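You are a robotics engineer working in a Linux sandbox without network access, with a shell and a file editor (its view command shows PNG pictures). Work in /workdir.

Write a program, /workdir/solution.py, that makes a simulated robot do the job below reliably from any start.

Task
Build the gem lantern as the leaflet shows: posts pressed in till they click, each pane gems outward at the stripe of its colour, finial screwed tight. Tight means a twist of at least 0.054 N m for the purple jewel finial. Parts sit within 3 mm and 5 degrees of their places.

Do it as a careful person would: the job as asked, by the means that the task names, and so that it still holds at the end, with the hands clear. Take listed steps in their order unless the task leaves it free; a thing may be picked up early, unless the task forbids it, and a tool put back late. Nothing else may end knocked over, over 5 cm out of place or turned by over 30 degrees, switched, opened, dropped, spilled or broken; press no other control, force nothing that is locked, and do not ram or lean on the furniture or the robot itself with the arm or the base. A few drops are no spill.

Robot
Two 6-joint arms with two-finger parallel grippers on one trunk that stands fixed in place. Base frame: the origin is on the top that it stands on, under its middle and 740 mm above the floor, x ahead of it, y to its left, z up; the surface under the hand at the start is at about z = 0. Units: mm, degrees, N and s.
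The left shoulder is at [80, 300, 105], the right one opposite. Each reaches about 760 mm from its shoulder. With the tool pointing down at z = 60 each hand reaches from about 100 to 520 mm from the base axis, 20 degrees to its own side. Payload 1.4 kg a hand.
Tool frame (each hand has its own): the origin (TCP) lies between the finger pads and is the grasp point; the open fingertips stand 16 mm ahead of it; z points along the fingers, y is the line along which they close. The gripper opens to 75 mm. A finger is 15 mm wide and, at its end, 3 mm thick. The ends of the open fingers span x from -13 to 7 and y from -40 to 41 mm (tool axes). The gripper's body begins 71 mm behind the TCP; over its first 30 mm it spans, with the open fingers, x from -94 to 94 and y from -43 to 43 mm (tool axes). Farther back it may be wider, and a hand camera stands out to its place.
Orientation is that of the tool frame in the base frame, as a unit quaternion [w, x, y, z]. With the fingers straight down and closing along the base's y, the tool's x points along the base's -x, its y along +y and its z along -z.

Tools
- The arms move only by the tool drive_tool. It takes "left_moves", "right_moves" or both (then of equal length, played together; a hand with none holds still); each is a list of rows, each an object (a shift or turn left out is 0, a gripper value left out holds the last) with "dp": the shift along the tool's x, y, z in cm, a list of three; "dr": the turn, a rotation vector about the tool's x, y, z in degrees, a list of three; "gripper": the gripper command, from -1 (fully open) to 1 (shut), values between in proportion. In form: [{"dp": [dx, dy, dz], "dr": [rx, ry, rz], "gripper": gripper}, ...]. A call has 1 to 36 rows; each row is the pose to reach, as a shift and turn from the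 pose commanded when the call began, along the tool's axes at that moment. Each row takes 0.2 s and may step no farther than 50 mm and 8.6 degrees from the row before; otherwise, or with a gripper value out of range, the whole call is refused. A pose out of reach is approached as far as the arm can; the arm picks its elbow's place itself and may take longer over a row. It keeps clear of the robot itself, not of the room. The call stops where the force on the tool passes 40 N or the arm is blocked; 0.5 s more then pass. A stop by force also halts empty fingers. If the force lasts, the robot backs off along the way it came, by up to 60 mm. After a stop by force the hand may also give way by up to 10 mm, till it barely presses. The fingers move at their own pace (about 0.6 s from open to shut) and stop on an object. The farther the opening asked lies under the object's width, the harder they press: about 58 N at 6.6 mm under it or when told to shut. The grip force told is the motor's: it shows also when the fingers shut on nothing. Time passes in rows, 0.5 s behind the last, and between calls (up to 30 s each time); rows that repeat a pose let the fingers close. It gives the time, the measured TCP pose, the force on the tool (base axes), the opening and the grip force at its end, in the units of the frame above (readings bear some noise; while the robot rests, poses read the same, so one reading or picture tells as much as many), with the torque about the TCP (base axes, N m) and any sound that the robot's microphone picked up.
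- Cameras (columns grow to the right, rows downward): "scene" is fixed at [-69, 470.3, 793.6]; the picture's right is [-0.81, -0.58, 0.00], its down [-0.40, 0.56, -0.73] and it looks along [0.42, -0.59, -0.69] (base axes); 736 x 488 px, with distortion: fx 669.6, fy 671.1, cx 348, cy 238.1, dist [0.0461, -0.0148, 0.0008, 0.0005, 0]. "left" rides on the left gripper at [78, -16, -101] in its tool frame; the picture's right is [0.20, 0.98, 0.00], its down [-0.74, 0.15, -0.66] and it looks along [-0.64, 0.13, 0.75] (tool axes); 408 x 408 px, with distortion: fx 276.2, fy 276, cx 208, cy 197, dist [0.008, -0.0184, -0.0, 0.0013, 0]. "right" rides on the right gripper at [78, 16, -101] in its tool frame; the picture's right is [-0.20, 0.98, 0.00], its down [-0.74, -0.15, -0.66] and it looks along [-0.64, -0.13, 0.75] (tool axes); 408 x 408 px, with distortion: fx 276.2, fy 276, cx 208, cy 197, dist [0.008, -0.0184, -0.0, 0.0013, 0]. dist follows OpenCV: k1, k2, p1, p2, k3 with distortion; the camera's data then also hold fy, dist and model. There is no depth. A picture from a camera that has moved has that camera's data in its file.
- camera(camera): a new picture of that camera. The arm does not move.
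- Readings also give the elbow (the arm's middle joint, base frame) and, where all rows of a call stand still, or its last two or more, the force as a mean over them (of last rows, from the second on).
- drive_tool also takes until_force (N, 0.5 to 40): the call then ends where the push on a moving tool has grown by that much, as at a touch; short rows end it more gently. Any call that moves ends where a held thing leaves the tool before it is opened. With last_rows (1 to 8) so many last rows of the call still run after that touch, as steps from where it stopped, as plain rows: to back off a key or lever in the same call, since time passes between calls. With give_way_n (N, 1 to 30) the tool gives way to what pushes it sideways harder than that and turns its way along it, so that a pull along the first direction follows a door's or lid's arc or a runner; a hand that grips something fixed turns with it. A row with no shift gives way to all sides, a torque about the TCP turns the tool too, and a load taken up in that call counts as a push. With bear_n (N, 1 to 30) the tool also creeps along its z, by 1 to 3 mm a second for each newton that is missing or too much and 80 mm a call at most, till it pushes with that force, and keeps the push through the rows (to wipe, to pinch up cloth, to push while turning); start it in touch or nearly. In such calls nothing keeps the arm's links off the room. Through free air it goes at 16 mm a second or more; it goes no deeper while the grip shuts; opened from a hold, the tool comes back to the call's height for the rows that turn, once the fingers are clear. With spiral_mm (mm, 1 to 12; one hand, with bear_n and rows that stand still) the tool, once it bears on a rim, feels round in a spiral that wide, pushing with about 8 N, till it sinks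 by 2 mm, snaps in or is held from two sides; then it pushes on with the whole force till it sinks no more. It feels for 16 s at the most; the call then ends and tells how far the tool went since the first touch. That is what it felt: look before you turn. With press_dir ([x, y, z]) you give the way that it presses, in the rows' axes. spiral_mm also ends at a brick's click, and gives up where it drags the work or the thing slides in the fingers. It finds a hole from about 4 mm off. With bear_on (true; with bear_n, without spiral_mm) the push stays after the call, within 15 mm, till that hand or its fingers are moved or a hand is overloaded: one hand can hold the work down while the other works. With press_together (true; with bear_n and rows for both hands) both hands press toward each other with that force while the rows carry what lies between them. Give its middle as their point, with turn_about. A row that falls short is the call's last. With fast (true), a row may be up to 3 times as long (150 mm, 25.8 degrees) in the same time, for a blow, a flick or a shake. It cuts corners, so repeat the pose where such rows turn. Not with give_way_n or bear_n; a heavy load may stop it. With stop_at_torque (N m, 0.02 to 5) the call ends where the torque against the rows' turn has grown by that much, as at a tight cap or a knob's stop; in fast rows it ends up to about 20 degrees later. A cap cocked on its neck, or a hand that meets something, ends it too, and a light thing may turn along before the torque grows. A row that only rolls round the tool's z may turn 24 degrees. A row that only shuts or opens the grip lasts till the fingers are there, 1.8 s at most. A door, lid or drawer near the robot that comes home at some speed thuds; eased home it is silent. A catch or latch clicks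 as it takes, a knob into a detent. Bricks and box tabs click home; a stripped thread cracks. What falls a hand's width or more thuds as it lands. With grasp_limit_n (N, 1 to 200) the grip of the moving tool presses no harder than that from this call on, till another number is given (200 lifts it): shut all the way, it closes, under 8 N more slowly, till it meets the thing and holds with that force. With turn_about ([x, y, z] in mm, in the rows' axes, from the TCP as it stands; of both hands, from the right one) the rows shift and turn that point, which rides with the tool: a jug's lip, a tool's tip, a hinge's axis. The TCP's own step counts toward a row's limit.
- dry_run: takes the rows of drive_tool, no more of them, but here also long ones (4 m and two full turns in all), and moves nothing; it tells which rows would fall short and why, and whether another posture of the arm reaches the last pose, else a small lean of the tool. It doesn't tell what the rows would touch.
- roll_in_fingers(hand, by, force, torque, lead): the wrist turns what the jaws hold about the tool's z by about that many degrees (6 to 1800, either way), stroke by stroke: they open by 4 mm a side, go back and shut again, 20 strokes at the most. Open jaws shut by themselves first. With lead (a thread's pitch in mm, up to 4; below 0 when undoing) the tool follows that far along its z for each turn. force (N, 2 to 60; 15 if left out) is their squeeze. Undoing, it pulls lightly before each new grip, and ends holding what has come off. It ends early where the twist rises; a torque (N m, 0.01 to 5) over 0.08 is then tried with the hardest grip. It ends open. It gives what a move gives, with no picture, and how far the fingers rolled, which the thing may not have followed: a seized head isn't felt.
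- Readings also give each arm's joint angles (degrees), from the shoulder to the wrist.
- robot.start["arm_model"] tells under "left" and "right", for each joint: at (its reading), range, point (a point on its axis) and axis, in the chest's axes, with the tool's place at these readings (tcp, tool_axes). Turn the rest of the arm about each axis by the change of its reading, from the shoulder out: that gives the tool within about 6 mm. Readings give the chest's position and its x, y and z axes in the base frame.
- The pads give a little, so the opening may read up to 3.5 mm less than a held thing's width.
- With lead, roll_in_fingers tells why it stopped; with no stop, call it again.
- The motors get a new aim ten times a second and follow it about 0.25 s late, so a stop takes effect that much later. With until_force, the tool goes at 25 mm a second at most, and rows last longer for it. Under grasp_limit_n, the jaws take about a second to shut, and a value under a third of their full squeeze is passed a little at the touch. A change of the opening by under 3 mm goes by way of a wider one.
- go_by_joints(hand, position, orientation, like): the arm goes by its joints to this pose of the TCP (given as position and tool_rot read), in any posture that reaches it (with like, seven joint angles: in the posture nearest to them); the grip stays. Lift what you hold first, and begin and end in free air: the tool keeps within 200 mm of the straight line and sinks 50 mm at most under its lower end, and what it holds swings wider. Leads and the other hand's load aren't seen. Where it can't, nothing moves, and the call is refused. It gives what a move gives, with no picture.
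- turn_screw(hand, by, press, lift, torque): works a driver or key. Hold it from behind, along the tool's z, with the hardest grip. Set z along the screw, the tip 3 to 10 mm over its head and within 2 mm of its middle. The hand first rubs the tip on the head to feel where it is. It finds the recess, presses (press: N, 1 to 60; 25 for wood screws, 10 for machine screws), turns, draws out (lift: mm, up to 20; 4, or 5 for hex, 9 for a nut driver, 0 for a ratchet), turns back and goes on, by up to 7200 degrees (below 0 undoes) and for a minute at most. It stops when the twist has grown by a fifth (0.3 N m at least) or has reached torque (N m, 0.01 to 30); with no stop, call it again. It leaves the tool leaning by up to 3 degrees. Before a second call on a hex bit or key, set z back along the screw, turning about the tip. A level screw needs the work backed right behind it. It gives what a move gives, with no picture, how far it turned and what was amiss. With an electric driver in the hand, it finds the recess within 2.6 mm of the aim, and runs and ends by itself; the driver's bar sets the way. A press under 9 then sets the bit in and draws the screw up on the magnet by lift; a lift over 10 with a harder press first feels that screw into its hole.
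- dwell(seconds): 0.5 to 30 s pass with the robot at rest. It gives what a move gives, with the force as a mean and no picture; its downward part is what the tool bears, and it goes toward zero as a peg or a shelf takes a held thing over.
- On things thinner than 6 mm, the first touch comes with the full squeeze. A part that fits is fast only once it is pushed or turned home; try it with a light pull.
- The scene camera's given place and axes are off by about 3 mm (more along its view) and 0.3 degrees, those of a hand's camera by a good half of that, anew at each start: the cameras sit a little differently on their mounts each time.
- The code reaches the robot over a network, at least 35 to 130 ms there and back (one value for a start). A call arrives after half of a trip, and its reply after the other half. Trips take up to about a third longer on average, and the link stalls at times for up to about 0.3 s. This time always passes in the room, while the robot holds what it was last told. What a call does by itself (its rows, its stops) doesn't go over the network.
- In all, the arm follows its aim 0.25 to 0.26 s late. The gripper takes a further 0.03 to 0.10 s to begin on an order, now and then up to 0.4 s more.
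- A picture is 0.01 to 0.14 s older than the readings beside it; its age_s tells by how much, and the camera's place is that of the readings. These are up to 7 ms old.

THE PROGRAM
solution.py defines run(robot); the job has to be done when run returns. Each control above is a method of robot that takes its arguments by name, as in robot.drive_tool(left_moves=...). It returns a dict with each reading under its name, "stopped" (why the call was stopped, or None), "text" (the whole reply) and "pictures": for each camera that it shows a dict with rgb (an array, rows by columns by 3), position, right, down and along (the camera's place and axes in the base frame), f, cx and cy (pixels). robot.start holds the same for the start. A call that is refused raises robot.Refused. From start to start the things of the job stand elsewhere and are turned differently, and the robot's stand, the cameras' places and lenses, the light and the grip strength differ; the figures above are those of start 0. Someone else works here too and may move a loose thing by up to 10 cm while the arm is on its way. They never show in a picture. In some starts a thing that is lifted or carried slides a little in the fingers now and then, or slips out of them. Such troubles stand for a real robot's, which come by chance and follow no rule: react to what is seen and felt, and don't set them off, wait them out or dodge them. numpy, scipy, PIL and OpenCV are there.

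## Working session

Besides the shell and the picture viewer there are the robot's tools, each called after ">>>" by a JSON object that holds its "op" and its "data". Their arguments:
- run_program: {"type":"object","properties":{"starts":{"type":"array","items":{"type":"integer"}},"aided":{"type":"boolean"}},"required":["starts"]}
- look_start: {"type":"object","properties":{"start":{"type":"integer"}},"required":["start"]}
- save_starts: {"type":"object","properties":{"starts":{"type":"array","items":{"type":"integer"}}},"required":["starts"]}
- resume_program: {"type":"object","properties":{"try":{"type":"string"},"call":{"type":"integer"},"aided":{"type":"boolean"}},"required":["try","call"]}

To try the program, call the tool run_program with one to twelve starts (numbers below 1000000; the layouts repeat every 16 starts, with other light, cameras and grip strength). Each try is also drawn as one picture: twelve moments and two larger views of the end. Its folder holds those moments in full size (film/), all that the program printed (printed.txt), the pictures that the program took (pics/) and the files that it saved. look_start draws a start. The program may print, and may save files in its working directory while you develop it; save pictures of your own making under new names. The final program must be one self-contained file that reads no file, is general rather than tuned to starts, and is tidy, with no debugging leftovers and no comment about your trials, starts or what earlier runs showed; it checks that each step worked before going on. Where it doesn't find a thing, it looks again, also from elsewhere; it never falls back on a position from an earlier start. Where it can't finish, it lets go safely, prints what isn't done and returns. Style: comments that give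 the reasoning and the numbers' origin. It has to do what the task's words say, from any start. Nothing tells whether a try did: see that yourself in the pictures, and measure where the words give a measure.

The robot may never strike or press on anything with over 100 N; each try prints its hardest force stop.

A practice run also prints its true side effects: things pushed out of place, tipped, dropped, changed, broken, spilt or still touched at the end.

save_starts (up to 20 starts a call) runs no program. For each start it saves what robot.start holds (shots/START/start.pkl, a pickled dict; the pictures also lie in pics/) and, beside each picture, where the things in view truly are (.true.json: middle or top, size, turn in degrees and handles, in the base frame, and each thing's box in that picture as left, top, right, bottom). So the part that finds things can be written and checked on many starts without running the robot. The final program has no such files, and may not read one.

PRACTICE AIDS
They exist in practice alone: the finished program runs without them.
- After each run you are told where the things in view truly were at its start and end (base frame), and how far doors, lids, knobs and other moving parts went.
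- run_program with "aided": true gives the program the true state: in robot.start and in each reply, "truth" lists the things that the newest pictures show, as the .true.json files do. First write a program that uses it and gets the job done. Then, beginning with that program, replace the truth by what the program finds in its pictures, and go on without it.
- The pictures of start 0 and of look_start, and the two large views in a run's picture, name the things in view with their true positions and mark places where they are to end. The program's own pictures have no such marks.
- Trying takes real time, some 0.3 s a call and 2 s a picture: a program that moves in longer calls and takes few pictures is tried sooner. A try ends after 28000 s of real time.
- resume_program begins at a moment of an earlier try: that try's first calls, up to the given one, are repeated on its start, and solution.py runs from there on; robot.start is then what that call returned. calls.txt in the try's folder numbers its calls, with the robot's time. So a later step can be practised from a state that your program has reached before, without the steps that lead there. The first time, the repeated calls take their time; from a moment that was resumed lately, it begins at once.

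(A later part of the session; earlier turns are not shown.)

```bash
cd /workdir; cat src/0*.py src/1*.py src/2*.py
```

```text
"""Builds the gem lantern."""
import collections
import functools
import heapq
import itertools

import cv2
import numpy as np
from scipy import ndimage
from scipy.spatial import ConvexHull
from scipy.spatial.transform import Rotation


# ---------------------------------------------------------------- frames and arm kinematics
# A pose is a 4x4 matrix; lengths are in mm, angles in degrees.

UP = np.array([0.0, 0.0, 1.0])
HANDS = ("right", "left")
SIDE = {"left": 1, "right": -1}
OTHER = {"left": "right", "right": "left"}


def norm(v):
    return np.linalg.norm(v, axis=-1)


def unit(v):
    v = np.asarray(v, float)
    return v / np.maximum(norm(v), 1e-9)[..., None]


def shift(*xyz):
    pose = np.eye(4)
    pose[:3, 3] = np.hstack(xyz)
    return pose


def turn(*vector):
    """The pose that turns about a rotation vector."""
    pose = np.eye(4)
    pose[:3, :3] = cv2.Rodrigues(np.radians(np.hstack(vector).astype(float)))[0]
    return pose


def about(axis, angle):
    """Turns about the x, y or z axis (0, 1, 2); an array of angles gives a stack of poses."""
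    angle = np.radians(angle)
    pose = np.zeros(np.shape(angle) + (4, 4)) + np.eye(4)
    i, j = (axis + 1) % 3, (axis + 2) % 3
    pose[..., i, i] = pose[..., j, j] = np.cos(angle)
    pose[..., j, i] = np.sin(angle)
    pose[..., i, j] = -np.sin(angle)
    return pose


def yawed(angle):
    return about(2, angle)


def nudge(six):
    """A shift and a rotation vector as a pose."""
    return shift(six[:3]) @ turn(six[3:])


def rotvec(pose):
    return Rotation.from_matrix(pose[..., :3, :3]).as_rotvec(degrees=True)


def inv(pose):
    return np.linalg.inv(pose)


def at(pose):
    return pose[..., :3, 3]


def carry(pose, points):
    """Points (rows) of a pose's frame in its parent's frame; also for a stack of poses."""
    turned = np.asarray(points, float) @ np.swapaxes(pose[..., :3, :3], -1, -2)
    return turned + (at(pose) if pose.ndim == 2 else at(pose)[..., None, :])


def tilt_of(pose):
    return np.degrees(np.arccos(np.clip(pose[..., 2, 2], -1, 1)))


def yaw_of(pose):
    return np.degrees(np.arctan2(pose[1, 0] - pose[0, 1], pose[0, 0] + pose[1, 1]))


def wrap(angle, period=360.0):
    return (angle + period / 2) % period - period / 2


def pivot(point, rotation):
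    return shift(point) @ rotation @ shift(-np.asarray(point))


# Link lengths, as they follow from the points and axes in robot.start["arm_model"].
ARM_FOOT = np.array([60.0, 300.0, 105.0])
SHOULDER_OUT, UPPER_ARM, FOREARM, FOREARM_BEND, WRIST_LINK = 20.0, 264.0, 252.24, 13.76, 74.0
WRIST_TO_TCP = np.array([44.0, 0.0, 166.5])
JOINT_RANGE = np.array([[-148, 173], [-88, 118], [2, 175], [-88, 88], [2, 178], [-118, 118]], float)


def link_frames(hand, joints):
    """Frames at the foot, shoulder, elbow, the wrist's three joints and the TCP."""
    q = np.moveaxis(np.asarray(joints, float), -1, 0)
    mirror = -SIDE[hand]
    steps = [shift(ARM_FOOT * [1, SIDE[hand], 1]) @ about(2, mirror * q[0]),
             shift(SHOULDER_OUT, 0, 0) @ about(1, q[1]),
             shift(0, 0, UPPER_ARM) @ about(1, q[2] - FOREARM_BEND),
             shift(0, 0, FOREARM) @ about(1, q[3] + FOREARM_BEND),
             shift(0, 0, WRIST_LINK) @ about(0, mirror * (q[4] - 90)),
             about(2, mirror * q[5]),
             shift(WRIST_TO_TCP)]
    return list(itertools.accumulate(steps, np.matmul))


def forward(hand, joints):
    return link_frames(hand, joints)[-1]


def inverse(hand, tool):
    """Joint angles (elbow up) for a tool pose or a stack of them; NaN beyond the arm's length."""
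    mirror = -SIDE[hand]
    wrist = at(tool) - tool[..., :3, :3] @ WRIST_TO_TCP - ARM_FOOT * [1, SIDE[hand], 1]
    heading = np.degrees(np.arctan2(wrist[..., 1], wrist[..., 0]))
    local = yawed(-heading) @ tool
    swing = np.degrees(np.arcsin(np.clip(-local[..., 1, 2], -1, 1)))
    roll = np.degrees(np.arctan2(local[..., 1, 0], local[..., 1, 1]))
    pitch = np.arctan2(local[..., 0, 2], local[..., 2, 2]) % (2 * np.pi)
    out = norm(wrist[..., :2]) - SHOULDER_OUT - WRIST_LINK * np.sin(pitch)
    rise = wrist[..., 2] - WRIST_LINK * np.cos(pitch)
    with np.errstate(invalid="ignore"):
        bend = np.arccos((out**2 + rise**2 - UPPER_ARM**2 - FOREARM**2) / (2 * UPPER_ARM * FOREARM))
    shoulder = np.degrees(np.arctan2(out, rise)
                          - np.arctan2(FOREARM * np.sin(bend), UPPER_ARM + FOREARM * np.cos(bend)))
    elbow = np.degrees(bend) + FOREARM_BEND
    return np.stack([mirror * heading, shoulder, elbow, np.degrees(pitch) - shoulder - elbow,
                     90 + mirror * swing, mirror * roll], -1)


def joint_room(joints):
    """Degrees left to the nearest joint end; negative where the pose can't be reached."""
    room = np.minimum(joints - JOINT_RANGE[:, 0], JOINT_RANGE[:, 1] - joints).min(-1)
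    return np.nan_to_num(room, nan=-99.0)


# ---------------------------------------------------------------- shapes of the kit and the robot
# Sizes were measured in close pictures, with the plinth's 132 mm top as the ruler.

# Rough colours in full light. Only the direction of a change between two of them is used.
COLOUR = {"black": (52, 50, 48), "hole": (20, 19, 18), "wood": (215, 180, 128),
          "brown": (135, 95, 55), "white": (200, 188, 162), "steel": (120, 116, 106),
          "red": (194, 72, 76), "green": (60, 131, 65), "blue": (50, 82, 160),
          "yellow": (225, 186, 58), "purple": (96, 45, 123), "brass": (140, 98, 42),
          "room": (170, 168, 152), "robot": (40, 40, 40),
          "red gems": (110, 28, 24), "green gems": (50, 88, 36), "blue gems": (48, 60, 105),
          "yellow gems": (140, 104, 22)}
PAINTS = list(COLOUR)


def log_colour(rgb):
    """Log brightness and two log colour ratios: shade changes only the first of them."""
    mix = np.array([[0.33, 0.34, 0.33], [1.0, -1.0, 0.0], [0.5, 0.5, -1.0]], np.float32)
    return np.log(np.asarray(rgb, np.float32) + 14) @ mix.T


PAINT_TONE = log_colour([COLOUR[paint] for paint in PAINTS])


class Solid:
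    """A convex piece of one colour: its face planes and its edges."""

    def __init__(self, corners, paint):
        self.corners = np.asarray(corners, float)
        self.paint = PAINTS.index(paint)
        self.middle = (self.corners.min(0) + self.corners.max(0)) / 2
        self.radius = norm(self.corners - self.middle).max()
        hull = ConvexHull(self.corners)
        self.planes = np.unique(hull.equations.round(5) + 0.0, axis=0)
        self.edges = []
        for face, neighbours in enumerate(hull.neighbors):
            for corner, other in enumerate(neighbours):
                normals = hull.equations[[face, other], :3]
                if face < other and normals[0] @ normals[1] < 0.9999:
                    ends = self.corners[np.delete(hull.simplices[face], corner)]
                    self.edges.append((*ends, *normals))


def block(x, y, z, paint, pose=np.eye(4)):
    return Solid(carry(pose, list(itertools.product(x, y, z))), paint)


def lathe(sides, profile, paint):
    """A regular polygon swept along z through (half width across the flats, height) pairs."""
    angles = (np.arange(sides) + 0.5) * 2 * np.pi / sides
    ring = np.c_[np.cos(angles), np.sin(angles)] / np.cos(np.pi / sides)
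    return Solid([(*(r * corner), z) for r, z in profile for corner in ring], paint)


class Shape:
    """Solids in one frame, with points along their edges to match against pictures."""

    def __init__(self, solids):
        self.solids = solids
        self.corners = np.vstack([solid.corners for solid in solids])
        self.middle = (self.corners.min(0) + self.corners.max(0)) / 2
        self.bulk = solids[0].middle * UP  # the middle of the main piece, for shapes round z
        rows = []
        for number, solid in enumerate(solids):
            for start, end, first, second in solid.edges:
                length = norm(end - start)
                count = int(np.clip(length / 2.5, 1, 40))
                line = len(rows)
                rows += [(*(start + (end - start) * (i + 0.5) / count), *unit(end - start), *first,
                          *second, length / count, number, line) for i in range(count)]
        rows = np.array(rows)
        self.point, self.along, self.first, self.second = np.split(rows[:, :12], 4, axis=1)
        self.spacing = rows[:, 12]
        self.solid, self.line = rows[:, 13:].T.astype(int)


QUARTERS = [yawed(90 * k) for k in range(4)]
BOARD_TOP, PLINTH_TOP, RACK_TOP, HOLDER_TOP = 9.0, 33.0, 26.0, 31.0
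BOARD_X, BOARD_Y = (-95.0, 165.0), (-400.0, 400.0)
SOCKET, POST_HEIGHT, TENON, PANE_HEIGHT, RECESS_DEPTH = 45.0, 100.0, 12.0, 98.0, 8.0
# The board's frame has its origin on the table under the plinth's middle; x points to the blue
# stripe and y to the yellow one.
STRIPE_YAW = {"blue": 0, "yellow": 90, "red": 180, "green": -90}
RACK_X, RACK_Y = -50.0, (165.0, 215.0, 265.0, 315.0)
HOLDER_X, HOLDER_Y = 95.3, (310.0, 190.0, -190.0, -310.0)
HOLDERS = [shift(HOLDER_X, y, BOARD_TOP) @ yawed(180) @ about(1, 1.5) for y in HOLDER_Y]


def board_shape():
    """The board with the posts' rack and the two slotted blocks of each pane's holder."""
    solids = [block(BOARD_X, BOARD_Y, (0, BOARD_TOP), "wood"),
              block((RACK_X - 16, RACK_X + 16), (145.5, 334.5), (BOARD_TOP, RACK_TOP), "brown")]
    for y, side in itertools.product(HOLDER_Y, (-1, 1)):
        solids.append(block((HOLDER_X - 11.7, HOLDER_X + 11.7), (y + 30.5 * side, y + 44.5 * side),
                            (BOARD_TOP, HOLDER_TOP), "brown"))
    return Shape(solids)


def plinth_shape():
    """Origin at the middle of the top. Stripes and sockets are drawn as thin layers."""
    solids = [block((-66, 66), (-66, 66), (BOARD_TOP - PLINTH_TOP, 0), "black")]
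    for colour, yaw in STRIPE_YAW.items():
        solids.append(block((50.2, 63.7), (-30.1, 30.1), (-1, 0.1), colour, yawed(yaw)))
        solids.append(block((39.5, 50.5), (39.5, 50.5), (-1, 0.1), "hole", yawed(yaw)))
    return Shape(solids)


def post_shape():
    """Origin at the shoulder. Four ribs form the grooves, which open into funnels at the top."""
    rib = [(x, y, z) for *span, z in ((2.2, 9, 0), (2.2, 9, 95.2), (4.1, 7.85, POST_HEIGHT))
           for x in span for y in span]
    return Shape([Solid(carry(quarter, rib), "black") for quarter in QUARTERS]
                 + [lathe(4, [(4.6, 0), (4.6, POST_HEIGHT)], "black"),
                    lathe(4, [(4.9, -TENON), (4.9, 0)], "black")])


def pane_shape(colour):
    """Origin at the middle of the lower edge; the gems face +x."""
    return Shape([block((-1.2, 1.2), (-39.5, 39.5), (0, PANE_HEIGHT), "white"),
                  block((1.1, 2.0), (-29.2, 29.2), (3, 95), colour + " gems")])


BOARD = board_shape()
PLINTH = plinth_shape()
POST = post_shape()
CANDLE = Shape([lathe(24, [(19, 0), (19, 36)], "white"),
                lathe(12, [(2, 37), (4, 42), (4, 46), (0.8, 57)], "brass")])
# The roof's underside is a tray whose chamfered rim leads it onto the posts from 3 mm off.
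TRAY_DEPTH, KNOB_TOP, STUD = 8.0, 54.0, 8.0
ROOF = Shape([lathe(4, [(60, 0), (60, 11.1), (16, 34)], "black"),
              lathe(4, [(14, 34), (14, KNOB_TOP)], "black"),
              lathe(8, [(3, KNOB_TOP), (3, KNOB_TOP + STUD - 1), (2, KNOB_TOP + STUD)], "steel")])
FINIAL = Shape([lathe(8, [(8.5, 9), (12, 14), (12, 24.3), (5.3, 32)], "purple"),
                lathe(16, [(8.5, 0), (8.5, 9)], "brass")])
# An A3 card that leans back by 27 degrees; origin at the middle of its lower edge.
LEAFLET = Shape([block((0, 3), (-211, 211), (-2, 297), "white", about(1, 27.0))])


def finger_corners(side):
    """A finger with its pad at y = 0: a wedge that widens and thickens toward the hand."""
    sections = ((16, -7, 3), (-14, -32, 7), (-52, -66, 23), (-71, -94, 23))
    return np.array([(x, side * y, z) for z, back, thick in sections
                     for x in (back, 7) for y in (0, thick)], float)


def padded(corners, margin):
    return Solid([corner + margin * step for corner in np.asarray(corners, float)
                  for step in np.vstack([np.eye(3), -np.eye(3)])], "robot")


def box_corners(x, y, z):
    return np.array(list(itertools.product(x, y, z)), float)


# What the robot hides in a picture, with a margin for how well its place is known.
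FINGER_MASK = {side: Shape([padded(finger_corners(side)[:12], 3)]) for side in (-1, 1)}
PALM_MASK = Shape([padded(box_corners((-94, 7), (-62, 62), (-100, -55)), 4)])
WRIST_MASK = Shape([padded(box_corners((-80, -10), (-35, 35), (-200, -100)), 10),
                    padded(box_corners((-15, 105), (-30, 30), (-130, -92)), 10)])
LINK_MASKS = [Shape([padded(box_corners((-50, 50), (-45, 45), z), 15)])
              for z in ((-105, 30), (-20, UPPER_ARM + 20), (-30, FOREARM + 20), (-30, 100))]
# In the base frame: the pole between the arms with its foot, and the plates under the arms.
STAND = Shape([lathe(8, [(60, 0), (60, 75)], "robot"),
               block((-25, 30), (-22, 22), (0, 500), "robot", about(1, -16.0)),
               *(block((15, 105), (190 * side, 410 * side), (0, 8), "robot") for side in (-1, 1))])
```

```bash
cd /workdir; cat src/3*.py src/4*.py
```

```text
# ---------------------------------------------------------------- pictures

class Picture:
    """One picture with its lens."""

    def __init__(self, camera, data):
        self.camera = camera
        self.rgb = np.asarray(data["rgb"])
        self.size = np.array(self.rgb.shape[1::-1])
        self.focal = np.array([data["f"], data.get("fy", data["f"])])
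        self.centre = np.array([data["cx"], data["cy"]])
        self.lens = np.array(data.get("dist", np.zeros(5)), float)
        u, _, vt = np.linalg.svd(np.array([data["right"], data["down"], data["along"]]).T)
        self.told = shift(data["position"])
        self.told[:3, :3] = u @ vt
        self.smooth = cv2.GaussianBlur(self.rgb.astype(np.float32), (0, 0), 0.7)
        self.tone = log_colour(self.smooth)

    def pixel(self, points):
        """Where points given in the camera's frame appear."""
        xy = points[..., :2] / np.maximum(points[..., 2:], 1.0)
        x, y = xy[..., 0], xy[..., 1]
        k1, k2, p1, p2, k3 = self.lens
        r2 = np.minimum(x * x + y * y, 2.0)
        radial = 1 + r2 * (k1 + r2 * (k2 + r2 * k3))
        xy2 = np.clip(2 * x * y, -2, 2)
        skew = np.stack([p1 * xy2 + p2 * (r2 + np.minimum(2 * x * x, 4)),
                         p2 * xy2 + p1 * (r2 + np.minimum(2 * y * y, 4))], -1)
        return self.centre + self.focal * (xy * radial[..., None] + skew)

    def rays(self, pixels):
        """Directions in the camera's frame, scaled to a depth of 1."""
        pixels = np.asarray(pixels, float).reshape(-1, 2)
        rays = np.c_[(pixels - self.centre) / self.focal, np.ones(len(pixels))]
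        for _ in range(3):
            rays[:, :2] += (pixels - self.pixel(rays)) / self.focal
        return rays

    def holds(self, pixels, margin=3):
        return ((pixels >= margin) & (pixels <= self.size - 1 - margin)).all(-1)


def sample(image, pixels):
    """Image values at a 2-D array of pixel positions."""
    return cv2.remap(image, pixels.astype(np.float32), None, cv2.INTER_LINEAR,
                     borderMode=cv2.BORDER_REPLICATE)


def cast(scene, eye, rays):
    """What each ray meets first in a list of (shape, pose): distance, body, solid, face, paint."""
    depth = np.full(len(rays), np.inf)
    met = np.full((len(rays), 4), -1)
    met[:, 3] = PAINTS.index("room")
    length2 = (rays**2).sum(1)
    for body, (shape, pose) in enumerate(scene):
        origin, local = (eye - at(pose)) @ pose[:3, :3], rays @ pose[:3, :3]
        for number, solid in enumerate(shape.solids):
            toward = solid.middle - origin
            near = np.flatnonzero(toward @ toward - (local @ toward)**2 / length2 < solid.radius**2)
            if not len(near):
                continue
            rate = local[near] @ solid.planes[:, :3].T + 1e-12
            reach = -(solid.planes[:, :3] @ origin + solid.planes[:, 3]) / rate
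            entries = np.where(rate < 0, reach, -np.inf)
            entry = entries.max(1)
            hit = ((entry < np.where(rate > 0, reach, np.inf).min(1)) & (entry > 0)
                   & (entry < depth[near]))
            depth[near[hit]] = entry[hit]
            met[near[hit]] = (body, number, 0, solid.paint)
            met[near[hit], 2] = entries.argmax(1)[hit]
    return depth, met


class Edges:
    """The edges that one body of a scene should show, and the steps in the picture near them."""

    MISS = 0.08  # weight of "this edge does not show" against a clear step's weight of 1

    def __init__(self, picture, camera, scene, body):
        shape, pose = scene[body]
        self.picture = picture
        sight = carry(inv(pose), at(camera)) - shape.point
        first, second = (sight * shape.first).sum(1) > 0, (sight * shape.second).sum(1) > 0
        sharp = (shape.first * shape.second).sum(1) < 0.85
        to_camera = inv(camera) @ pose
        local = carry(to_camera, shape.point)
        pixel = picture.pixel(local)
        along = picture.pixel(carry(to_camera, shape.point + shape.along)) - pixel
        stride = np.ceil(3.5 / np.maximum(norm(along) * shape.spacing, 0.05)).astype(int)
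        keep = np.flatnonzero(((first != second) | (first & sharp)) & (local[:, 2] > 25)
                              & picture.holds(pixel) & (np.arange(len(local)) % stride == 0))
        across = unit(along[keep]) @ np.array([[0, 1], [-1, 0]])
        sides = np.vstack([pixel[keep] - 1.3 * across, pixel[keep] + 1.3 * across, pixel[keep]])
        depth, met = cast(scene, at(camera), picture.rays(sides) @ camera[:3, :3].T)
        before, after, _ = np.split(met, 3)
        own = [(side[:, 0] == body) & (side[:, 1] == shape.solid[keep]) for side in (before, after)]
        robot = PAINTS.index("robot")
        shows = ((own[0] | own[1]) & (before != after).any(1)
                 & (np.split(depth, 3)[2] > local[keep, 2] - 0.6)
                 & (before[:, 3] != robot) & (after[:, 3] != robot))
        keep = keep[shows]
        self.count = len(keep)
        self.pixel, self.across = pixel[keep], across[shows]
        self.change = PAINT_TONE[after[shows, 3]] - PAINT_TONE[before[shows, 3]]
        self.clear = norm(self.change) > 0.5
        # Pixels across the edge for each mm of shift and each degree of turn about the middle.
        points = carry(pose, shape.point[keep])
        push = np.stack([((picture.pixel(carry(inv(camera), points + 0.1 * axis)) - self.pixel)
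                          * self.across).sum(1) / 0.1 for axis in np.eye(3)], 1)
        self.centre = carry(pose, shape.middle)
        self.rate = np.c_[push, np.radians(np.cross(points - self.centre, push))]
        # Points of one edge share its error of about 0.3 px and 0.15 mm, so each counts for less.
        mates = np.bincount(shape.line[keep], minlength=1)[shape.line[keep]]
        self.variance = 0.3**2 + (0.3**2 + (0.15 * norm(push))**2) * (1 + mates) / 2
        self.vote = np.where(self.clear, 1.0, 0.6) / np.sqrt(1 + mates / 4)
        self.offset = self.strength = None

    def search(self, span):
        """Finds the best steps in colour within span pixels to both sides of each point."""
        steps = np.arange(-span - 2, span + 2.01, 0.5)
        line = self.pixel[:, None] + steps[None, :, None] * self.across[:, None]
        aside = (self.across @ np.array([[0, 1], [-1, 0]]))[:, None]
        colours = sum(sample(self.picture.smooth, line + k * aside) for k in (-1.2, 0, 1.2)) / 3
        slope = norm(colours[:, 4:-2] - colours[:, 2:-4])
        tone = log_colour(colours)
        change = (tone[:, 6:] - tone[:, :-6])[:, 1:-1]
        agree = np.maximum((unit(change) * unit(self.change)[:, None]).sum(2), 0)
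        wanted = np.minimum(0.45 * norm(self.change), 0.5)[:, None] + 1e-6
        strength = np.where(self.clear[:, None], np.minimum(norm(change) / wanted, 1) * agree**2,
                            np.clip(norm(change) / 0.15 - 0.2, 0, 0.8))
        low, peak, high = slope[:, :-2], slope[:, 1:-1], slope[:, 2:]
        strength *= (peak > low) & (peak >= high) & self.picture.holds(line[:, 4:-4], 1)
        offset = steps[4:-4] + 0.25 * (high - low) / np.maximum(2 * peak - low - high, 1e-3)
        best = np.argsort(-strength, axis=1)[:, :3 + int(span / 6)]
        self.strength = np.take_along_axis(strength, best, 1)
        self.offset = np.clip(np.take_along_axis(offset, best, 1), -99, 99)

    def _kernel(self, moves, blur):
        miss = self.offset - (moves @ self.rate.T)[..., None]
        return self.strength * np.exp(-0.5 * np.minimum((miss / blur)**2, 40))

    def score(self, moves, blur):
        return np.log1p(self._kernel(moves, blur).max(-1) / self.MISS) @ self.vote

    def share(self, move):
        """The part of the edges that the picture shows where this move puts them."""
        found = self._kernel(move, 0.9).max(-1) > 0.2
        return float(found @ self.vote / self.vote.sum())

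    def evidence(self, move, blur):
        """Normal equations for the move, each step weighted by how near this move comes to it."""
        kernel = self._kernel(move, blur)
        weight = kernel / (self.MISS + kernel.sum(1, keepdims=True)) / self.variance[:, None]
        weight /= max(1.0, blur)**2
        return (self.rate.T * weight.sum(1)) @ self.rate, self.rate.T @ (weight * self.offset).sum(1)

    def best_move(self, mean, spread, wide):
        """The most likely move under a normal prior. A wide search starts from many draws."""
        stiffness = np.linalg.inv(spread + 1e-8 * np.eye(6))
        starts, blurs = [np.zeros(6)], [1.2, 0.8, 0.6, 0.6]
        if wide:
            doubt = np.sqrt(((self.rate @ spread) * self.rate).sum(1))
            self.search(int(np.clip(3 * np.percentile(doubt, 80), 5, 70)))
            blur = np.clip(np.median(doubt) / 3.5, 1.2, 6)
            draws = np.random.default_rng(0).multivariate_normal(mean, 1.3 * spread, 900,
                                                                 check_valid="ignore")
            scores = np.hstack([self.score(some, blur) for some in np.split(draws, 9)])
            starts += list(draws[np.argsort(-scores)[:12]])
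            blurs = list(np.geomspace(blur, 0.6, 9))
        else:
            self.search(5)
        moves = []
        for move in starts:
            for blur in blurs:
                information, pull = self.evidence(move, blur)
                move = np.linalg.solve(information + stiffness, pull + stiffness @ mean)
            moves.append(move)
        return max(moves, key=lambda move: self.score(move, 0.9)
                   - 0.5 * (move - mean) @ stiffness @ (move - mean))


# ---------------------------------------------------------------- what is where

class Part:
    """A loose piece. Its pose is kept relative to the board, a hand, or the part it stands on."""

    def __init__(self, name, kind, shape):
        self.name, self.kind, self.shape = name, kind, shape
        self.anchor = None
        self.hand = None
        self.base = None
        self.built = False
        self.hints = []  # (pose, base) pairs: where to look first once it is lost


View = collections.namedtuple("View", "picture camera scene")


class World:
    """A Kalman filter over the errors of arms and cameras and over the places of the parts.

    The readings are some degrees off, mostly by constant joint offsets. Every picture that shows
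    the board refines these errors; parts are then measured in the same picture.
    """

    # Standard deviations: mm and degrees for poses, degrees for joints.
    PRIORS = {"foot": [25, 25, 8, 0.8, 0.8, 0.5], "offset": [0.5, 1, 1.5, 4, 2, 3],
              "sag": [0, 0.3, 0.5, 0.5, 0.6, 0], "play": [0.1, 0.04, 0.04, 0.08, 0.08, 0.08],
              "mount": [1.2, 1.2, 2.5, 0.25, 0.25, 0.25]}
    SCENE_PRIOR = [6, 6, 8, 0.5, 0.5, 0.5]

    def __init__(self, robot):
        self.robot = robot
        self.stand = np.eye(4)  # the robot's base frame in the board's frame
        self.plinth = Part("plinth", "plinth", PLINTH)
        self.candle = Part("candle", "candle", CANDLE)
        self.posts = [Part(f"post {k + 1}", "post", POST) for k in range(4)]
        self.panes = {c: Part(c + " pane", "pane", pane_shape(c)) for c in STRIPE_YAW}
        self.roof = Part("roof", "roof", ROOF)
        self.finial = Part("finial", "finial", FINIAL)
        self.leaflet = Part("leaflet", "leaflet", LEAFLET)
        self.parts = [self.plinth, self.candle, *self.posts, *self.panes.values(), self.roof,
                      self.finial, self.leaflet]
        names = ["scene", *itertools.product(HANDS, self.PRIORS), *self.parts]
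        self.slot = {name: np.arange(6 * k, 6 * k + 6) for k, name in enumerate(names)}
        self.state = np.zeros(6 * len(names))
        self.spread = np.zeros((len(self.state),) * 2)
        self.told, self.joints, self.width, self.mount = {}, {}, {}, {}
        self.reply = None
        self.hear(robot.start)
        self._reset("scene", self.SCENE_PRIOR)
        for hand in HANDS:
            self.mount[hand] = inv(self.told[hand]) @ Picture(hand, robot.start["pictures"][hand]).told
            for name, sigma in self.PRIORS.items():
                self._reset((hand, name), sigma)
            # However far the hand is turned from its reading, its tip is only millimetres off.
            rates = self._rates(lambda state, hand=hand: self.tool(hand, state),
                                self._arm_slots(hand), at(self.told[hand]))[:3]
            gain = self.spread @ rates.T
            self.spread -= gain @ np.linalg.solve(rates @ gain + 9.0**2 * np.eye(3), gain.T)

    def hear(self, reply):
        """Takes in the readings of a reply."""
        self.reply = reply
        for hand in HANDS:
            w, x, y, z = reply[hand + "_tool_rot"]
            self.told[hand] = shift(reply[hand + "_position"])
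            self.told[hand][:3, :3] = Rotation.from_quat([x, y, z, w]).as_matrix()
            self.joints[hand] = np.delete(np.array(reply[hand + "_joint angles"], float), 2)
            self._refine_joints(hand, self.told[hand])
            self.width[hand] = reply[hand + "_width"]
        return reply

    def _refine_joints(self, hand, told):
        # Joint readings are rounded to 0.1 degrees (0.7 mm at the hand); poses are finer.
        joints = inverse(hand, told)
        if np.abs(joints - self.joints[hand]).max() < 2:
            self.joints[hand] = joints

    def _reset(self, name, sigma):
        slot = self.slot[name]
        self.state[slot] = self.spread[slot, :] = self.spread[:, slot] = 0
        self.loosen(name, sigma)

    def loosen(self, name, sigma):
        """Admits that something may have changed by about this much."""
        self.spread[self.slot[name], self.slot[name]] += np.square(sigma)

    def moved(self, hand, strained=False):
        """Joint play is new after each move; links also bend while the hand presses."""
        self._reset((hand, "play"), np.array(self.PRIORS["play"]) * (4 if strained else 1))
        self.loosen((hand, "offset"), [0.01] * 6)

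    def _arm_slots(self, hand):
        return np.hstack([self.slot[hand, name] for name in self.PRIORS])

    def _joint_error(self, hand, joints, state):
        offset, sag, play = (state[self.slot[hand, name]] for name in ("offset", "sag", "play"))
        lean = np.zeros(np.shape(joints))
        lean[..., 1:4] = np.cumsum(joints[..., 1:4], -1)
        lean[..., 4] = joints[..., 4] - 90
        return offset + play + sag * np.sin(np.radians(lean))

    def _foot(self, hand, state):
        return self.stand @ pivot(ARM_FOOT * [1, SIDE[hand], 0], nudge(state[self.slot[hand, "foot"]]))

    def links(self, hand, joints=None, state=None):
        """True link frames at these joint readings."""
        state = self.state if state is None else state
        joints = self.joints[hand] if joints is None else np.asarray(joints, float)
        foot = self._foot(hand, state)
        return [foot @ frame
                for frame in link_frames(hand, joints + self._joint_error(hand, joints, state))]

    def tool(self, hand, state=None):
        return self.links(hand, None, state)[-1]

    def joints_for(self, hand, tool):
        """The joint readings at which the tool truly stands at a pose (or a stack of them)."""
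        true = inverse(hand, inv(self._foot(hand, self.state)) @ tool)
        first = true - self._joint_error(hand, true, self.state)
        return true - self._joint_error(hand, first, self.state)

    def camera(self, picture, state=None):
        state = self.state if state is None else state
        if picture.camera == "scene":
            return self.stand @ picture.told @ nudge(state[self.slot["scene"]])
        hand = picture.camera
        return self.tool(hand, state) @ self.mount[hand] @ nudge(state[self.slot[hand, "mount"]])

    def pose(self, part, state=None):
        """A part's pose in the board's frame; None stands for the board."""
        if part is None:
            return np.eye(4)
        state = self.state if state is None else state
        own = nudge(state[self.slot[part]])
        if part.hand:
            return self.tool(part.hand, state) @ own @ part.anchor
        return self.pose(part.base, state) @ pivot(at(part.anchor), own) @ part.anchor

    def grasp(self, part):
        """The tool's pose in the frame of the part that it holds."""
        return inv(self.pose(part)) @ self.tool(part.hand)

    def put(self, part, pose, sigma, base=None):
        """Believes a part to rest at a pose; sigma is along and about the axes of its base."""
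        part.anchor, part.hand, part.base = inv(self.pose(base)) @ pose, None, base
        self._reset(part, sigma)

    def attach(self, part, hand, grasp, sigma):
        """Believes a part to be held; sigma is along and about the tool's axes."""
        part.anchor, part.hand, part.base = inv(grasp), hand, None
        self._reset(part, sigma)

    def forget(self, part):
        part.anchor = part.hand = part.base = None

    def known(self):
        return [part for part in self.parts if part.anchor is not None]

    def _rates(self, pose_at, slots, centre):
        """How a pose moves (mm at the centre, degrees) for each unit of the state."""
        rates = np.zeros((6, len(self.state)))
        back = inv(pose_at(self.state))
        for index in slots:
            if self.spread[index, index] > 0:
                state = self.state.copy()
                state[index] += 0.01
                change = pose_at(state) @ back
                rates[:3, index] = (carry(change, centre) - centre) / 0.01
                rates[3:, index] = np.degrees(change[[2, 0, 1], [1, 2, 0]]) / 0.01
        return rates

    def scene(self, camera):
        """Shapes and poses of the board, the known parts, and the robot as it may hide them."""
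        scene = [(BOARD, np.eye(4))] + [(part.shape, self.pose(part)) for part in self.known()]
        scene.append((STAND, self.stand))
        for hand in HANDS:
            frames = self.links(hand)
            scene += [(FINGER_MASK[side], frames[-1] @ shift(0, side * self.width[hand] / 2, 0))
                      for side in (-1, 1)] + [(PALM_MASK, frames[-1])]
            scene += list(zip(LINK_MASKS[:2] if hand == camera else LINK_MASKS, frames))
            if hand != camera:
                scene.append((WRIST_MASK, frames[-1]))
        return scene

    def measure(self, picture, part=None, least=0.55):
        """Matches a part (or the board) to a picture.

        Returns the share of its expected edges that were found, or None if too few are in view.
        The estimate changes only where that share is at least `least`.
        """
        body = 0 if part is None else 1 + self.known().index(part)
        slots = [self.slot["scene"] if picture.camera == "scene" else self._arm_slots(picture.camera)]
        link = part
        while link:
            slots += [self.slot[link]] + ([self._arm_slots(link.hand)] if link.hand else [])
            link = link.base
        prior = self.state.copy()
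        for step in range(4):
            camera = self.camera(picture)
            edges = Edges(picture, camera, self.scene(picture.camera), body)
            if edges.count < 12:
                self.state = prior
                return None

            def seen(state, camera=camera):
                return camera @ inv(self.camera(picture, state)) @ self.pose(part, state)

            rates = self._rates(seen, np.unique(np.hstack(slots)), edges.centre)
            spread = rates @ self.spread @ rates.T
            mean = rates @ (prior - self.state)
            move = edges.best_move(mean, spread, wide=step == 0)
            information, pull = edges.evidence(move, 0.6)
            gain = self.spread @ rates.T @ np.linalg.inv(np.eye(6) + information @ spread)
            self.state = prior + gain @ (pull - information @ mean)
            if np.abs(edges.rate @ move).max() < 1.0:
                break
        share = edges.share(move)
        if share >= least:
            self.spread = self.spread - gain @ information @ rates @ self.spread
            self.spread = (self.spread + self.spread.T) / 2
        else:
            self.state = prior
        return share

    def track(self, picture, part):
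        """Like measure, but the part may also have been nudged, or have slid in the fingers."""
        before = self.state.copy(), self.spread.copy()
        share = self.measure(picture, part)
        if share is None or share > 0.92:
            return share
        unmoved = self.state, self.spread
        self.state, self.spread = before
        self.loosen(part, [4, 0.2, 6, 0.4, 5, 0.5] if part.hand else [6, 6, 1.5, 2, 2, 8])
        moved = self.measure(picture, part) or 0
        if moved >= max(share + 0.1, 0.65):
            return moved
        self.state, self.spread = unmoved
        return share

    def snap(self, camera):
        """A new picture."""
        picture = Picture(camera, self.robot.camera(camera=camera)["pictures"][camera])
        if camera == "scene":
            self.loosen("scene", [0.2, 0.2, 0.2, 0.01, 0.01, 0.01])
        else:
            self._refine_joints(camera, picture.told @ inv(self.mount[camera]))
        return picture

    def look(self, camera):
        """A new picture, with the camera's place corrected by the plinth and the board in it."""
        picture = self.snap(camera)
        self.measure(picture, self.plinth)
        self.measure(picture)
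        if self.roof.built:
            self.measure(picture, self.roof)
        return picture

    def view(self, picture):
        """A picture with its camera's pose and what it should show, to be used later on."""
        return View(picture, self.camera(picture), self.scene(picture.camera))
```

```bash
cd /workdir; cat src/5*.py src/6*.py
```

```text
# ---------------------------------------------------------------- keeping clear

FULL_OPEN = 75.0
PARKED = np.array([-30.0, -40, 95, 70, 90, 0])  # hand high and drawn back, out of the way
PAD = 8.0  # the pads bear this far ahead of the TCP, halfway to the fingertips


def hold(point, yaw, pitch):
    """Tool poses with the pads at a point: yawed, and leaning forward from straight down."""
    return shift(point) @ yawed(yaw) @ about(1, 180.0 - np.asarray(pitch)) @ shift(0, 0, -PAD)


def hand_balls(hand, width):
    """The gripper, wrist and camera as rows of x, y, z and radius in the tool's frame."""
    corners = finger_corners(1)[1::4]
    balls = []
    for z in (16, 10, 3, -5, -14, -23, -32, -42, -52, -62, -71):
        back, thick = (np.interp(-z, -corners[:, 2], corners[:, k]) for k in (0, 1))
        xs = np.linspace(back, 7, int((7 - back) / 9) + 2)
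        outline = [(x, thick) for x in xs] + [(x, y) for x in (back, 7) for y in (0, thick / 2)]
        balls += [(x, side * (width / 2 + y), z, 0) for x, y in outline for side in (-1, 1)]
    balls += [(x, y, -80, 14) for x in np.linspace(-84, -3, 5) for y in (-32, -11, 11, 32)]
    balls += [(-44, 0, z, r) for z, r in ((-110, 40), (-140, 34), (-170, 40))]
    balls += [(x, -SIDE[hand] * (x + 44) / 8, -112, 8) for x in range(-10, 75, 12)]
    balls += [(86, -SIDE[hand] * 18, -111, 21)]
    return np.array(balls, float)


def outline_balls(shape):
    """A held part as points along its edges."""
    points = np.vstack([shape.corners, shape.point[::4]])
    points = np.unique(points.round(), axis=0)
    points = points[np.unique((points / 5).round(), axis=0, return_index=True)[1]]
    return np.c_[points, np.zeros(len(points))]


POST_BOX = block((-9, 9), (-9, 9), (0, POST_HEIGHT), "black")
ARM_BASE = lathe(8, [(48, -105), (48, 40)], "robot")
# Household things stand beyond the board's left end; the arms stay above them.
CLUTTER = block((-170, 380), (430, 680), (0, 110), "room")


class Obstacles:
    """What one hand must not touch, as the world is believed to be now."""

    def __init__(self, world, hand, ignore=(), parked=False):
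        self.world, self.hand = world, hand
        solids = [(solid, np.eye(4)) for solid in [*BOARD.solids, CLUTTER]]
        solids += [(solid, world.stand) for solid in STAND.solids]
        solids += [(ARM_BASE, world.links(side)[0]) for side in HANDS]
        for part in world.known():
            if part not in ignore and part.hand != hand:
                own = {"post": [POST_BOX], "plinth": PLINTH.solids[:1]}.get(part.kind, part.shape.solids)
                solids += [(solid, world.pose(part)) for solid in own]
        frames = world.links(OTHER[hand], PARKED if parked else None)
        for shape, pose in [*zip(LINK_MASKS[1:], frames[1:]), (WRIST_MASK, frames[-1]),
                            (PALM_MASK, frames[-1]), (PALM_MASK, frames[-1] @ shift(0, 0, 65))]:
            solids += [(solid, pose) for solid in shape.solids]
        self.solids = []
        for solid, pose in solids:
            corners = carry(pose, solid.corners)
            self.solids.append((solid.planes @ inv(pose), corners.min(0), corners.max(0)))

    def gap(self, poses, balls, enough=40.0):
        """For each pose, the least distance from these balls to anything (up to `enough`)."""
        points, radii = carry(poses, balls[:, :3]), balls[:, 3]
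        gaps = np.minimum((points[..., 2] - radii).min(1), enough)
        low, high = (points - radii[:, None]).min(1), (points + radii[:, None]).max(1)
        for planes, box_low, box_high in self.solids:
            near = np.maximum(box_low - high, low - box_high).max(1) < gaps
            if near.any():
                distance = (points[near] @ planes[:, :3].T + planes[:, 3]).max(2) - radii
                gaps[near] = np.minimum(gaps[near], distance.min(1))
        return gaps

    def hand_gap(self, joints, width):
        """For each row of joint angles, the hand's least distance to things or to its own arm.

        The latter counts threefold, since it is known much better.
        """
        frames = self.world.links(self.hand, joints)
        balls = hand_balls(self.hand, width)
        wrist_motor = np.array([[-42, 0, WRIST_LINK, 42.0], [0, 0, 0, 45]])
        gaps = np.minimum(self.gap(frames[-1], balls), self.gap(frames[3], wrist_motor))
        balls = balls[balls[:, 2] > -120]
        for frame, length, girth in ((frames[1], UPPER_ARM, 38), (frames[2], FOREARM - 60, 40)):
            local = carry(inv(frame) @ frames[-1], balls[:, :3])
            local[..., 2] -= np.clip(local[..., 2], 0, length)
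            gaps = np.minimum(gaps, 3 * ((norm(local) - balls[:, 3]).min(1) - girth))
        return gaps


# ---------------------------------------------------------------- moving an arm

class Stuck(Exception):
    """A step could not be done."""


class Lost(Exception):
    """A part is not where it was believed to be."""

    def __init__(self, part):
        super().__init__(f"lost the {part.name}")
        self.part = part


# N m per degree, from pressing a fingertip on the plinth: a stiff shoulder and a soft wrist.
JOINT_STIFFNESS = np.radians([400, 400, 400, 10, 10, 10])
MM_PER_DEGREE = np.array([7, 7, 6, 4, 3, 2.5])  # roughly how far each joint moves the hand


def eased(count):
    """Fractions of the way for `count` rows that start and end slowly."""
    return (1 - np.cos(np.linspace(0, np.pi, count + 1)[1:])) / 2


def joint_path(corners):
    """Joint angles through some corners, about 9 mm of the hand's way apart, and that way."""
    corners = np.array(corners)
    run = np.r_[0, np.cumsum(norm(np.diff(corners, axis=0) * MM_PER_DEGREE) + 1e-6)]
    along = np.linspace(0, run[-1], int(run[-1] / 9) + 3)
    return np.stack([np.interp(along, run, column) for column in corners.T], 1), along


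def raised(joints, by):
    """A posture with the hand higher up, by about 5 mm for each unit."""
    return np.clip(joints - by * np.array([0, 0.8, 0.1, 0.3, 0, 0]), *(JOINT_RANGE + [3, -3]).T)


class Arm:
    """Moves one hand to true poses, by way of the errors that the world has learned."""

    def __init__(self, world, hand):
        self.world, self.hand = world, hand
        self.aim = world.told[hand]  # the commanded pose, from which rows count
        self.heard = ""

    def pose(self):
        return self.world.tool(self.hand)

    def width(self):
        return self.world.width[self.hand]

    def load(self):
        return next((part for part in self.world.parts if part.hand == self.hand), None)

    def force(self):
        reply = self.world.reply
        force = reply.get(self.hand + "_mean force", reply[self.hand + "_contact_force"])
        return self.world.stand[:3, :3] @ force

    def drive(self, aims, width=None, touching=False, **options):
        """Sends commanded poses as rows; returns why it was stopped, if it was.

        In free air the command is taken to be where the hand came to rest, so that the next move
        also makes up for what friction held back. While touching, the two differ on purpose.
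        """
        stopped = None
        for first in range(0, len(aims), 36):
            steps = inv(self.aim) @ np.array(aims[first:first + 36])
            rows = [{"dp": (at(step) / 10).tolist(), "dr": rotvec(step).tolist()} for step in steps]
            if width is not None:
                rows[0]["gripper"] = float(np.clip(1 - 2 * width / FULL_OPEN, -1, 1))
            reply = self.world.hear(self.world.robot.drive_tool(**{self.hand + "_moves": rows}, **options))
            self.heard += str(reply.get("heard", ""))
            stopped = reply["stopped"]
            self.aim = self.aim @ steps[-1]
            if stopped:
                break
        self.world.moved(self.hand, touching)
        if stopped or not touching:
            self.aim = self.world.told[self.hand]
        if self.load() and self.width() < GRIPS[self.load().kind].width * 0.6:
            raise Lost(self.load())
        if stopped and not touching:
            raise Stuck(f"the {self.hand} hand was stopped on its way")
        return stopped

    def grip(self, width, squeeze=None, touching=False, rows=3):
        options = {} if squeeze is None else {"grasp_limit_n": squeeze}
        self.drive([self.aim] * rows, width, touching, **options)

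    def aim_for(self, pose, force=(0, 0, 0), point=None, torque=(0, 0, 0)):
        """The command that puts the tool at a true pose while it exerts a force at a point."""
        joints = self.world.joints_for(self.hand, pose)
        if joint_room(joints) < -1:
            raise Stuck(f"the {self.hand} hand can't reach {at(pose).round()}")
        frames = self.world.links(self.hand, joints)
        point = at(pose) if point is None else point
        mirror = -SIDE[self.hand]
        axes = ((2, mirror), (1, 1), (1, 1), (1, 1), (0, mirror), (2, mirror))
        effort = [sign * frame[:3, axis] @ (np.cross(point - at(frame), force) / 1000 + torque)
                  for frame, (axis, sign) in zip(frames, axes)]
        return forward(self.hand, joints + effort / JOINT_STIFFNESS)

    def reachable(self, pose):
        """The pose, tipped outward about the fingertips as far as it takes to get that high."""
        tip = carry(pose, [0, 0, 2 * PAD])
        axis = unit(np.cross(tip - at(self.world.links(self.hand)[0]), UP))
        for angle in range(0, 40, 2):
            tipped = pivot(tip, turn(axis * angle)) @ pose
            if joint_room(self.world.joints_for(self.hand, tipped)) > 0.5:
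                return tipped
        return pose

    def rows_to(self, goal, step, start=None):
        """Commands along a straight line, about `step` mm a row at the most."""
        start = self.aim if start is None else start
        way, spin = at(goal) - at(start), rotvec(goal @ inv(start))
        count = int(max(norm(way) / step, norm(spin) / 7.5) * np.pi / 2) + 1
        return [shift(way * t) @ pivot(at(start), turn(spin * t)) @ start for t in eased(count)]

    def line(self, pose, step=18.0, width=None, touching=False, **options):
        """Moves straight to a pose and rests there for two rows, for a steady picture and force."""
        rows = self.rows_to(self.aim_for(pose), step)
        return self.drive(rows + rows[-1:] * 2, width, touching, **options)

    def settle(self, pose, point=(0, 0, 0), within=0.35):
        """Repeats a move in free air until friction leaves a point of the tool close enough."""
        for _ in range(4):
            self.line(pose)
            if norm(carry(self.pose(), point) - carry(pose, point)) < within:
                break

    def route(self, goal, width):
        """The first of some ever higher ways through joint space that keeps clear."""
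        start = self.world.joints[self.hand]
        obstacles = Obstacles(self.world, self.hand)
        part = self.load()

        def gaps(path):
            gap = obstacles.hand_gap(path, width)
            if part:
                poses = self.world.links(self.hand, path)[-1] @ inv(self.world.grasp(part))
                gap = np.minimum(gap, obstacles.gap(poses, outline_balls(part.shape)))
            return gap

        ends = gaps(np.array([start, goal]))
        options = [[]]
        for by in (5, 10, 16, 24, 34):
            options += [[raised((start + goal) / 2, by)], [raised(start, by), raised(goal, by)]]
        options += [[raised(start, by), np.r_[start[0], PARKED[1:]], np.r_[goal[0], PARKED[1:]],
                     raised(goal, by)] for by in (0, 12)]
        best = None
        for vias in options:
            path, along = joint_path([start, *vias, goal])
            # 20 mm all along, except that the way has to begin and end as near to things as it does.
            wanted = np.minimum(20, np.minimum(ends[0] - 2 + along / 12,
                                               ends[1] - 2 + along[::-1] / 12))
            gap = gaps(path)
            spare = (gap - wanted).min()
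            if best is None or spare > best[0]:
                best = spare, path, gap.min()
            if spare >= 0:
                break
        if ends[1] < 0 or best[2] < min(3, ends.min() - 2):
            raise Stuck(f"the {self.hand} hand finds no clear way")
        return best[1]

    def travel(self, goal, width=None):
        """Goes through free air to a true pose or to joint angles."""
        if np.ndim(goal) == 2:
            goal = inverse(self.hand, self.aim_for(goal))
        return self.follow(self.route(goal, max(self.width(), width or 0)), width)

    def follow(self, path, width=None):
        """Plays a way through joint space as rows that speed up and slow down gently."""
        poses = forward(self.hand, path)
        steps = inv(poses[:-1]) @ poses[1:]
        rows = np.r_[0, np.cumsum(np.max([norm(at(steps)) / 32, norm(rotvec(steps)) / 7,
                                          np.abs(np.diff(path, axis=0)).max(1) / 10], 0) + 1e-6)]
        speeds = np.r_[0.3, 0.65, np.ones(max(int(rows[-1]) - 1, 0)), 0.7, 0.4, 0.15]
        marks = np.cumsum(speeds) / speeds.sum() * rows[-1]
        aims = list(forward(self.hand, np.stack([np.interp(marks, rows, c) for c in path.T], 1)))
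        return self.drive(aims + aims[-1:] * 2, width)

    def park(self, heading=PARKED[0]):
        joints = np.r_[heading, PARKED[1:]]
        if np.abs(self.world.joints[self.hand] - joints).max() > 3:
            self.travel(joints)
```

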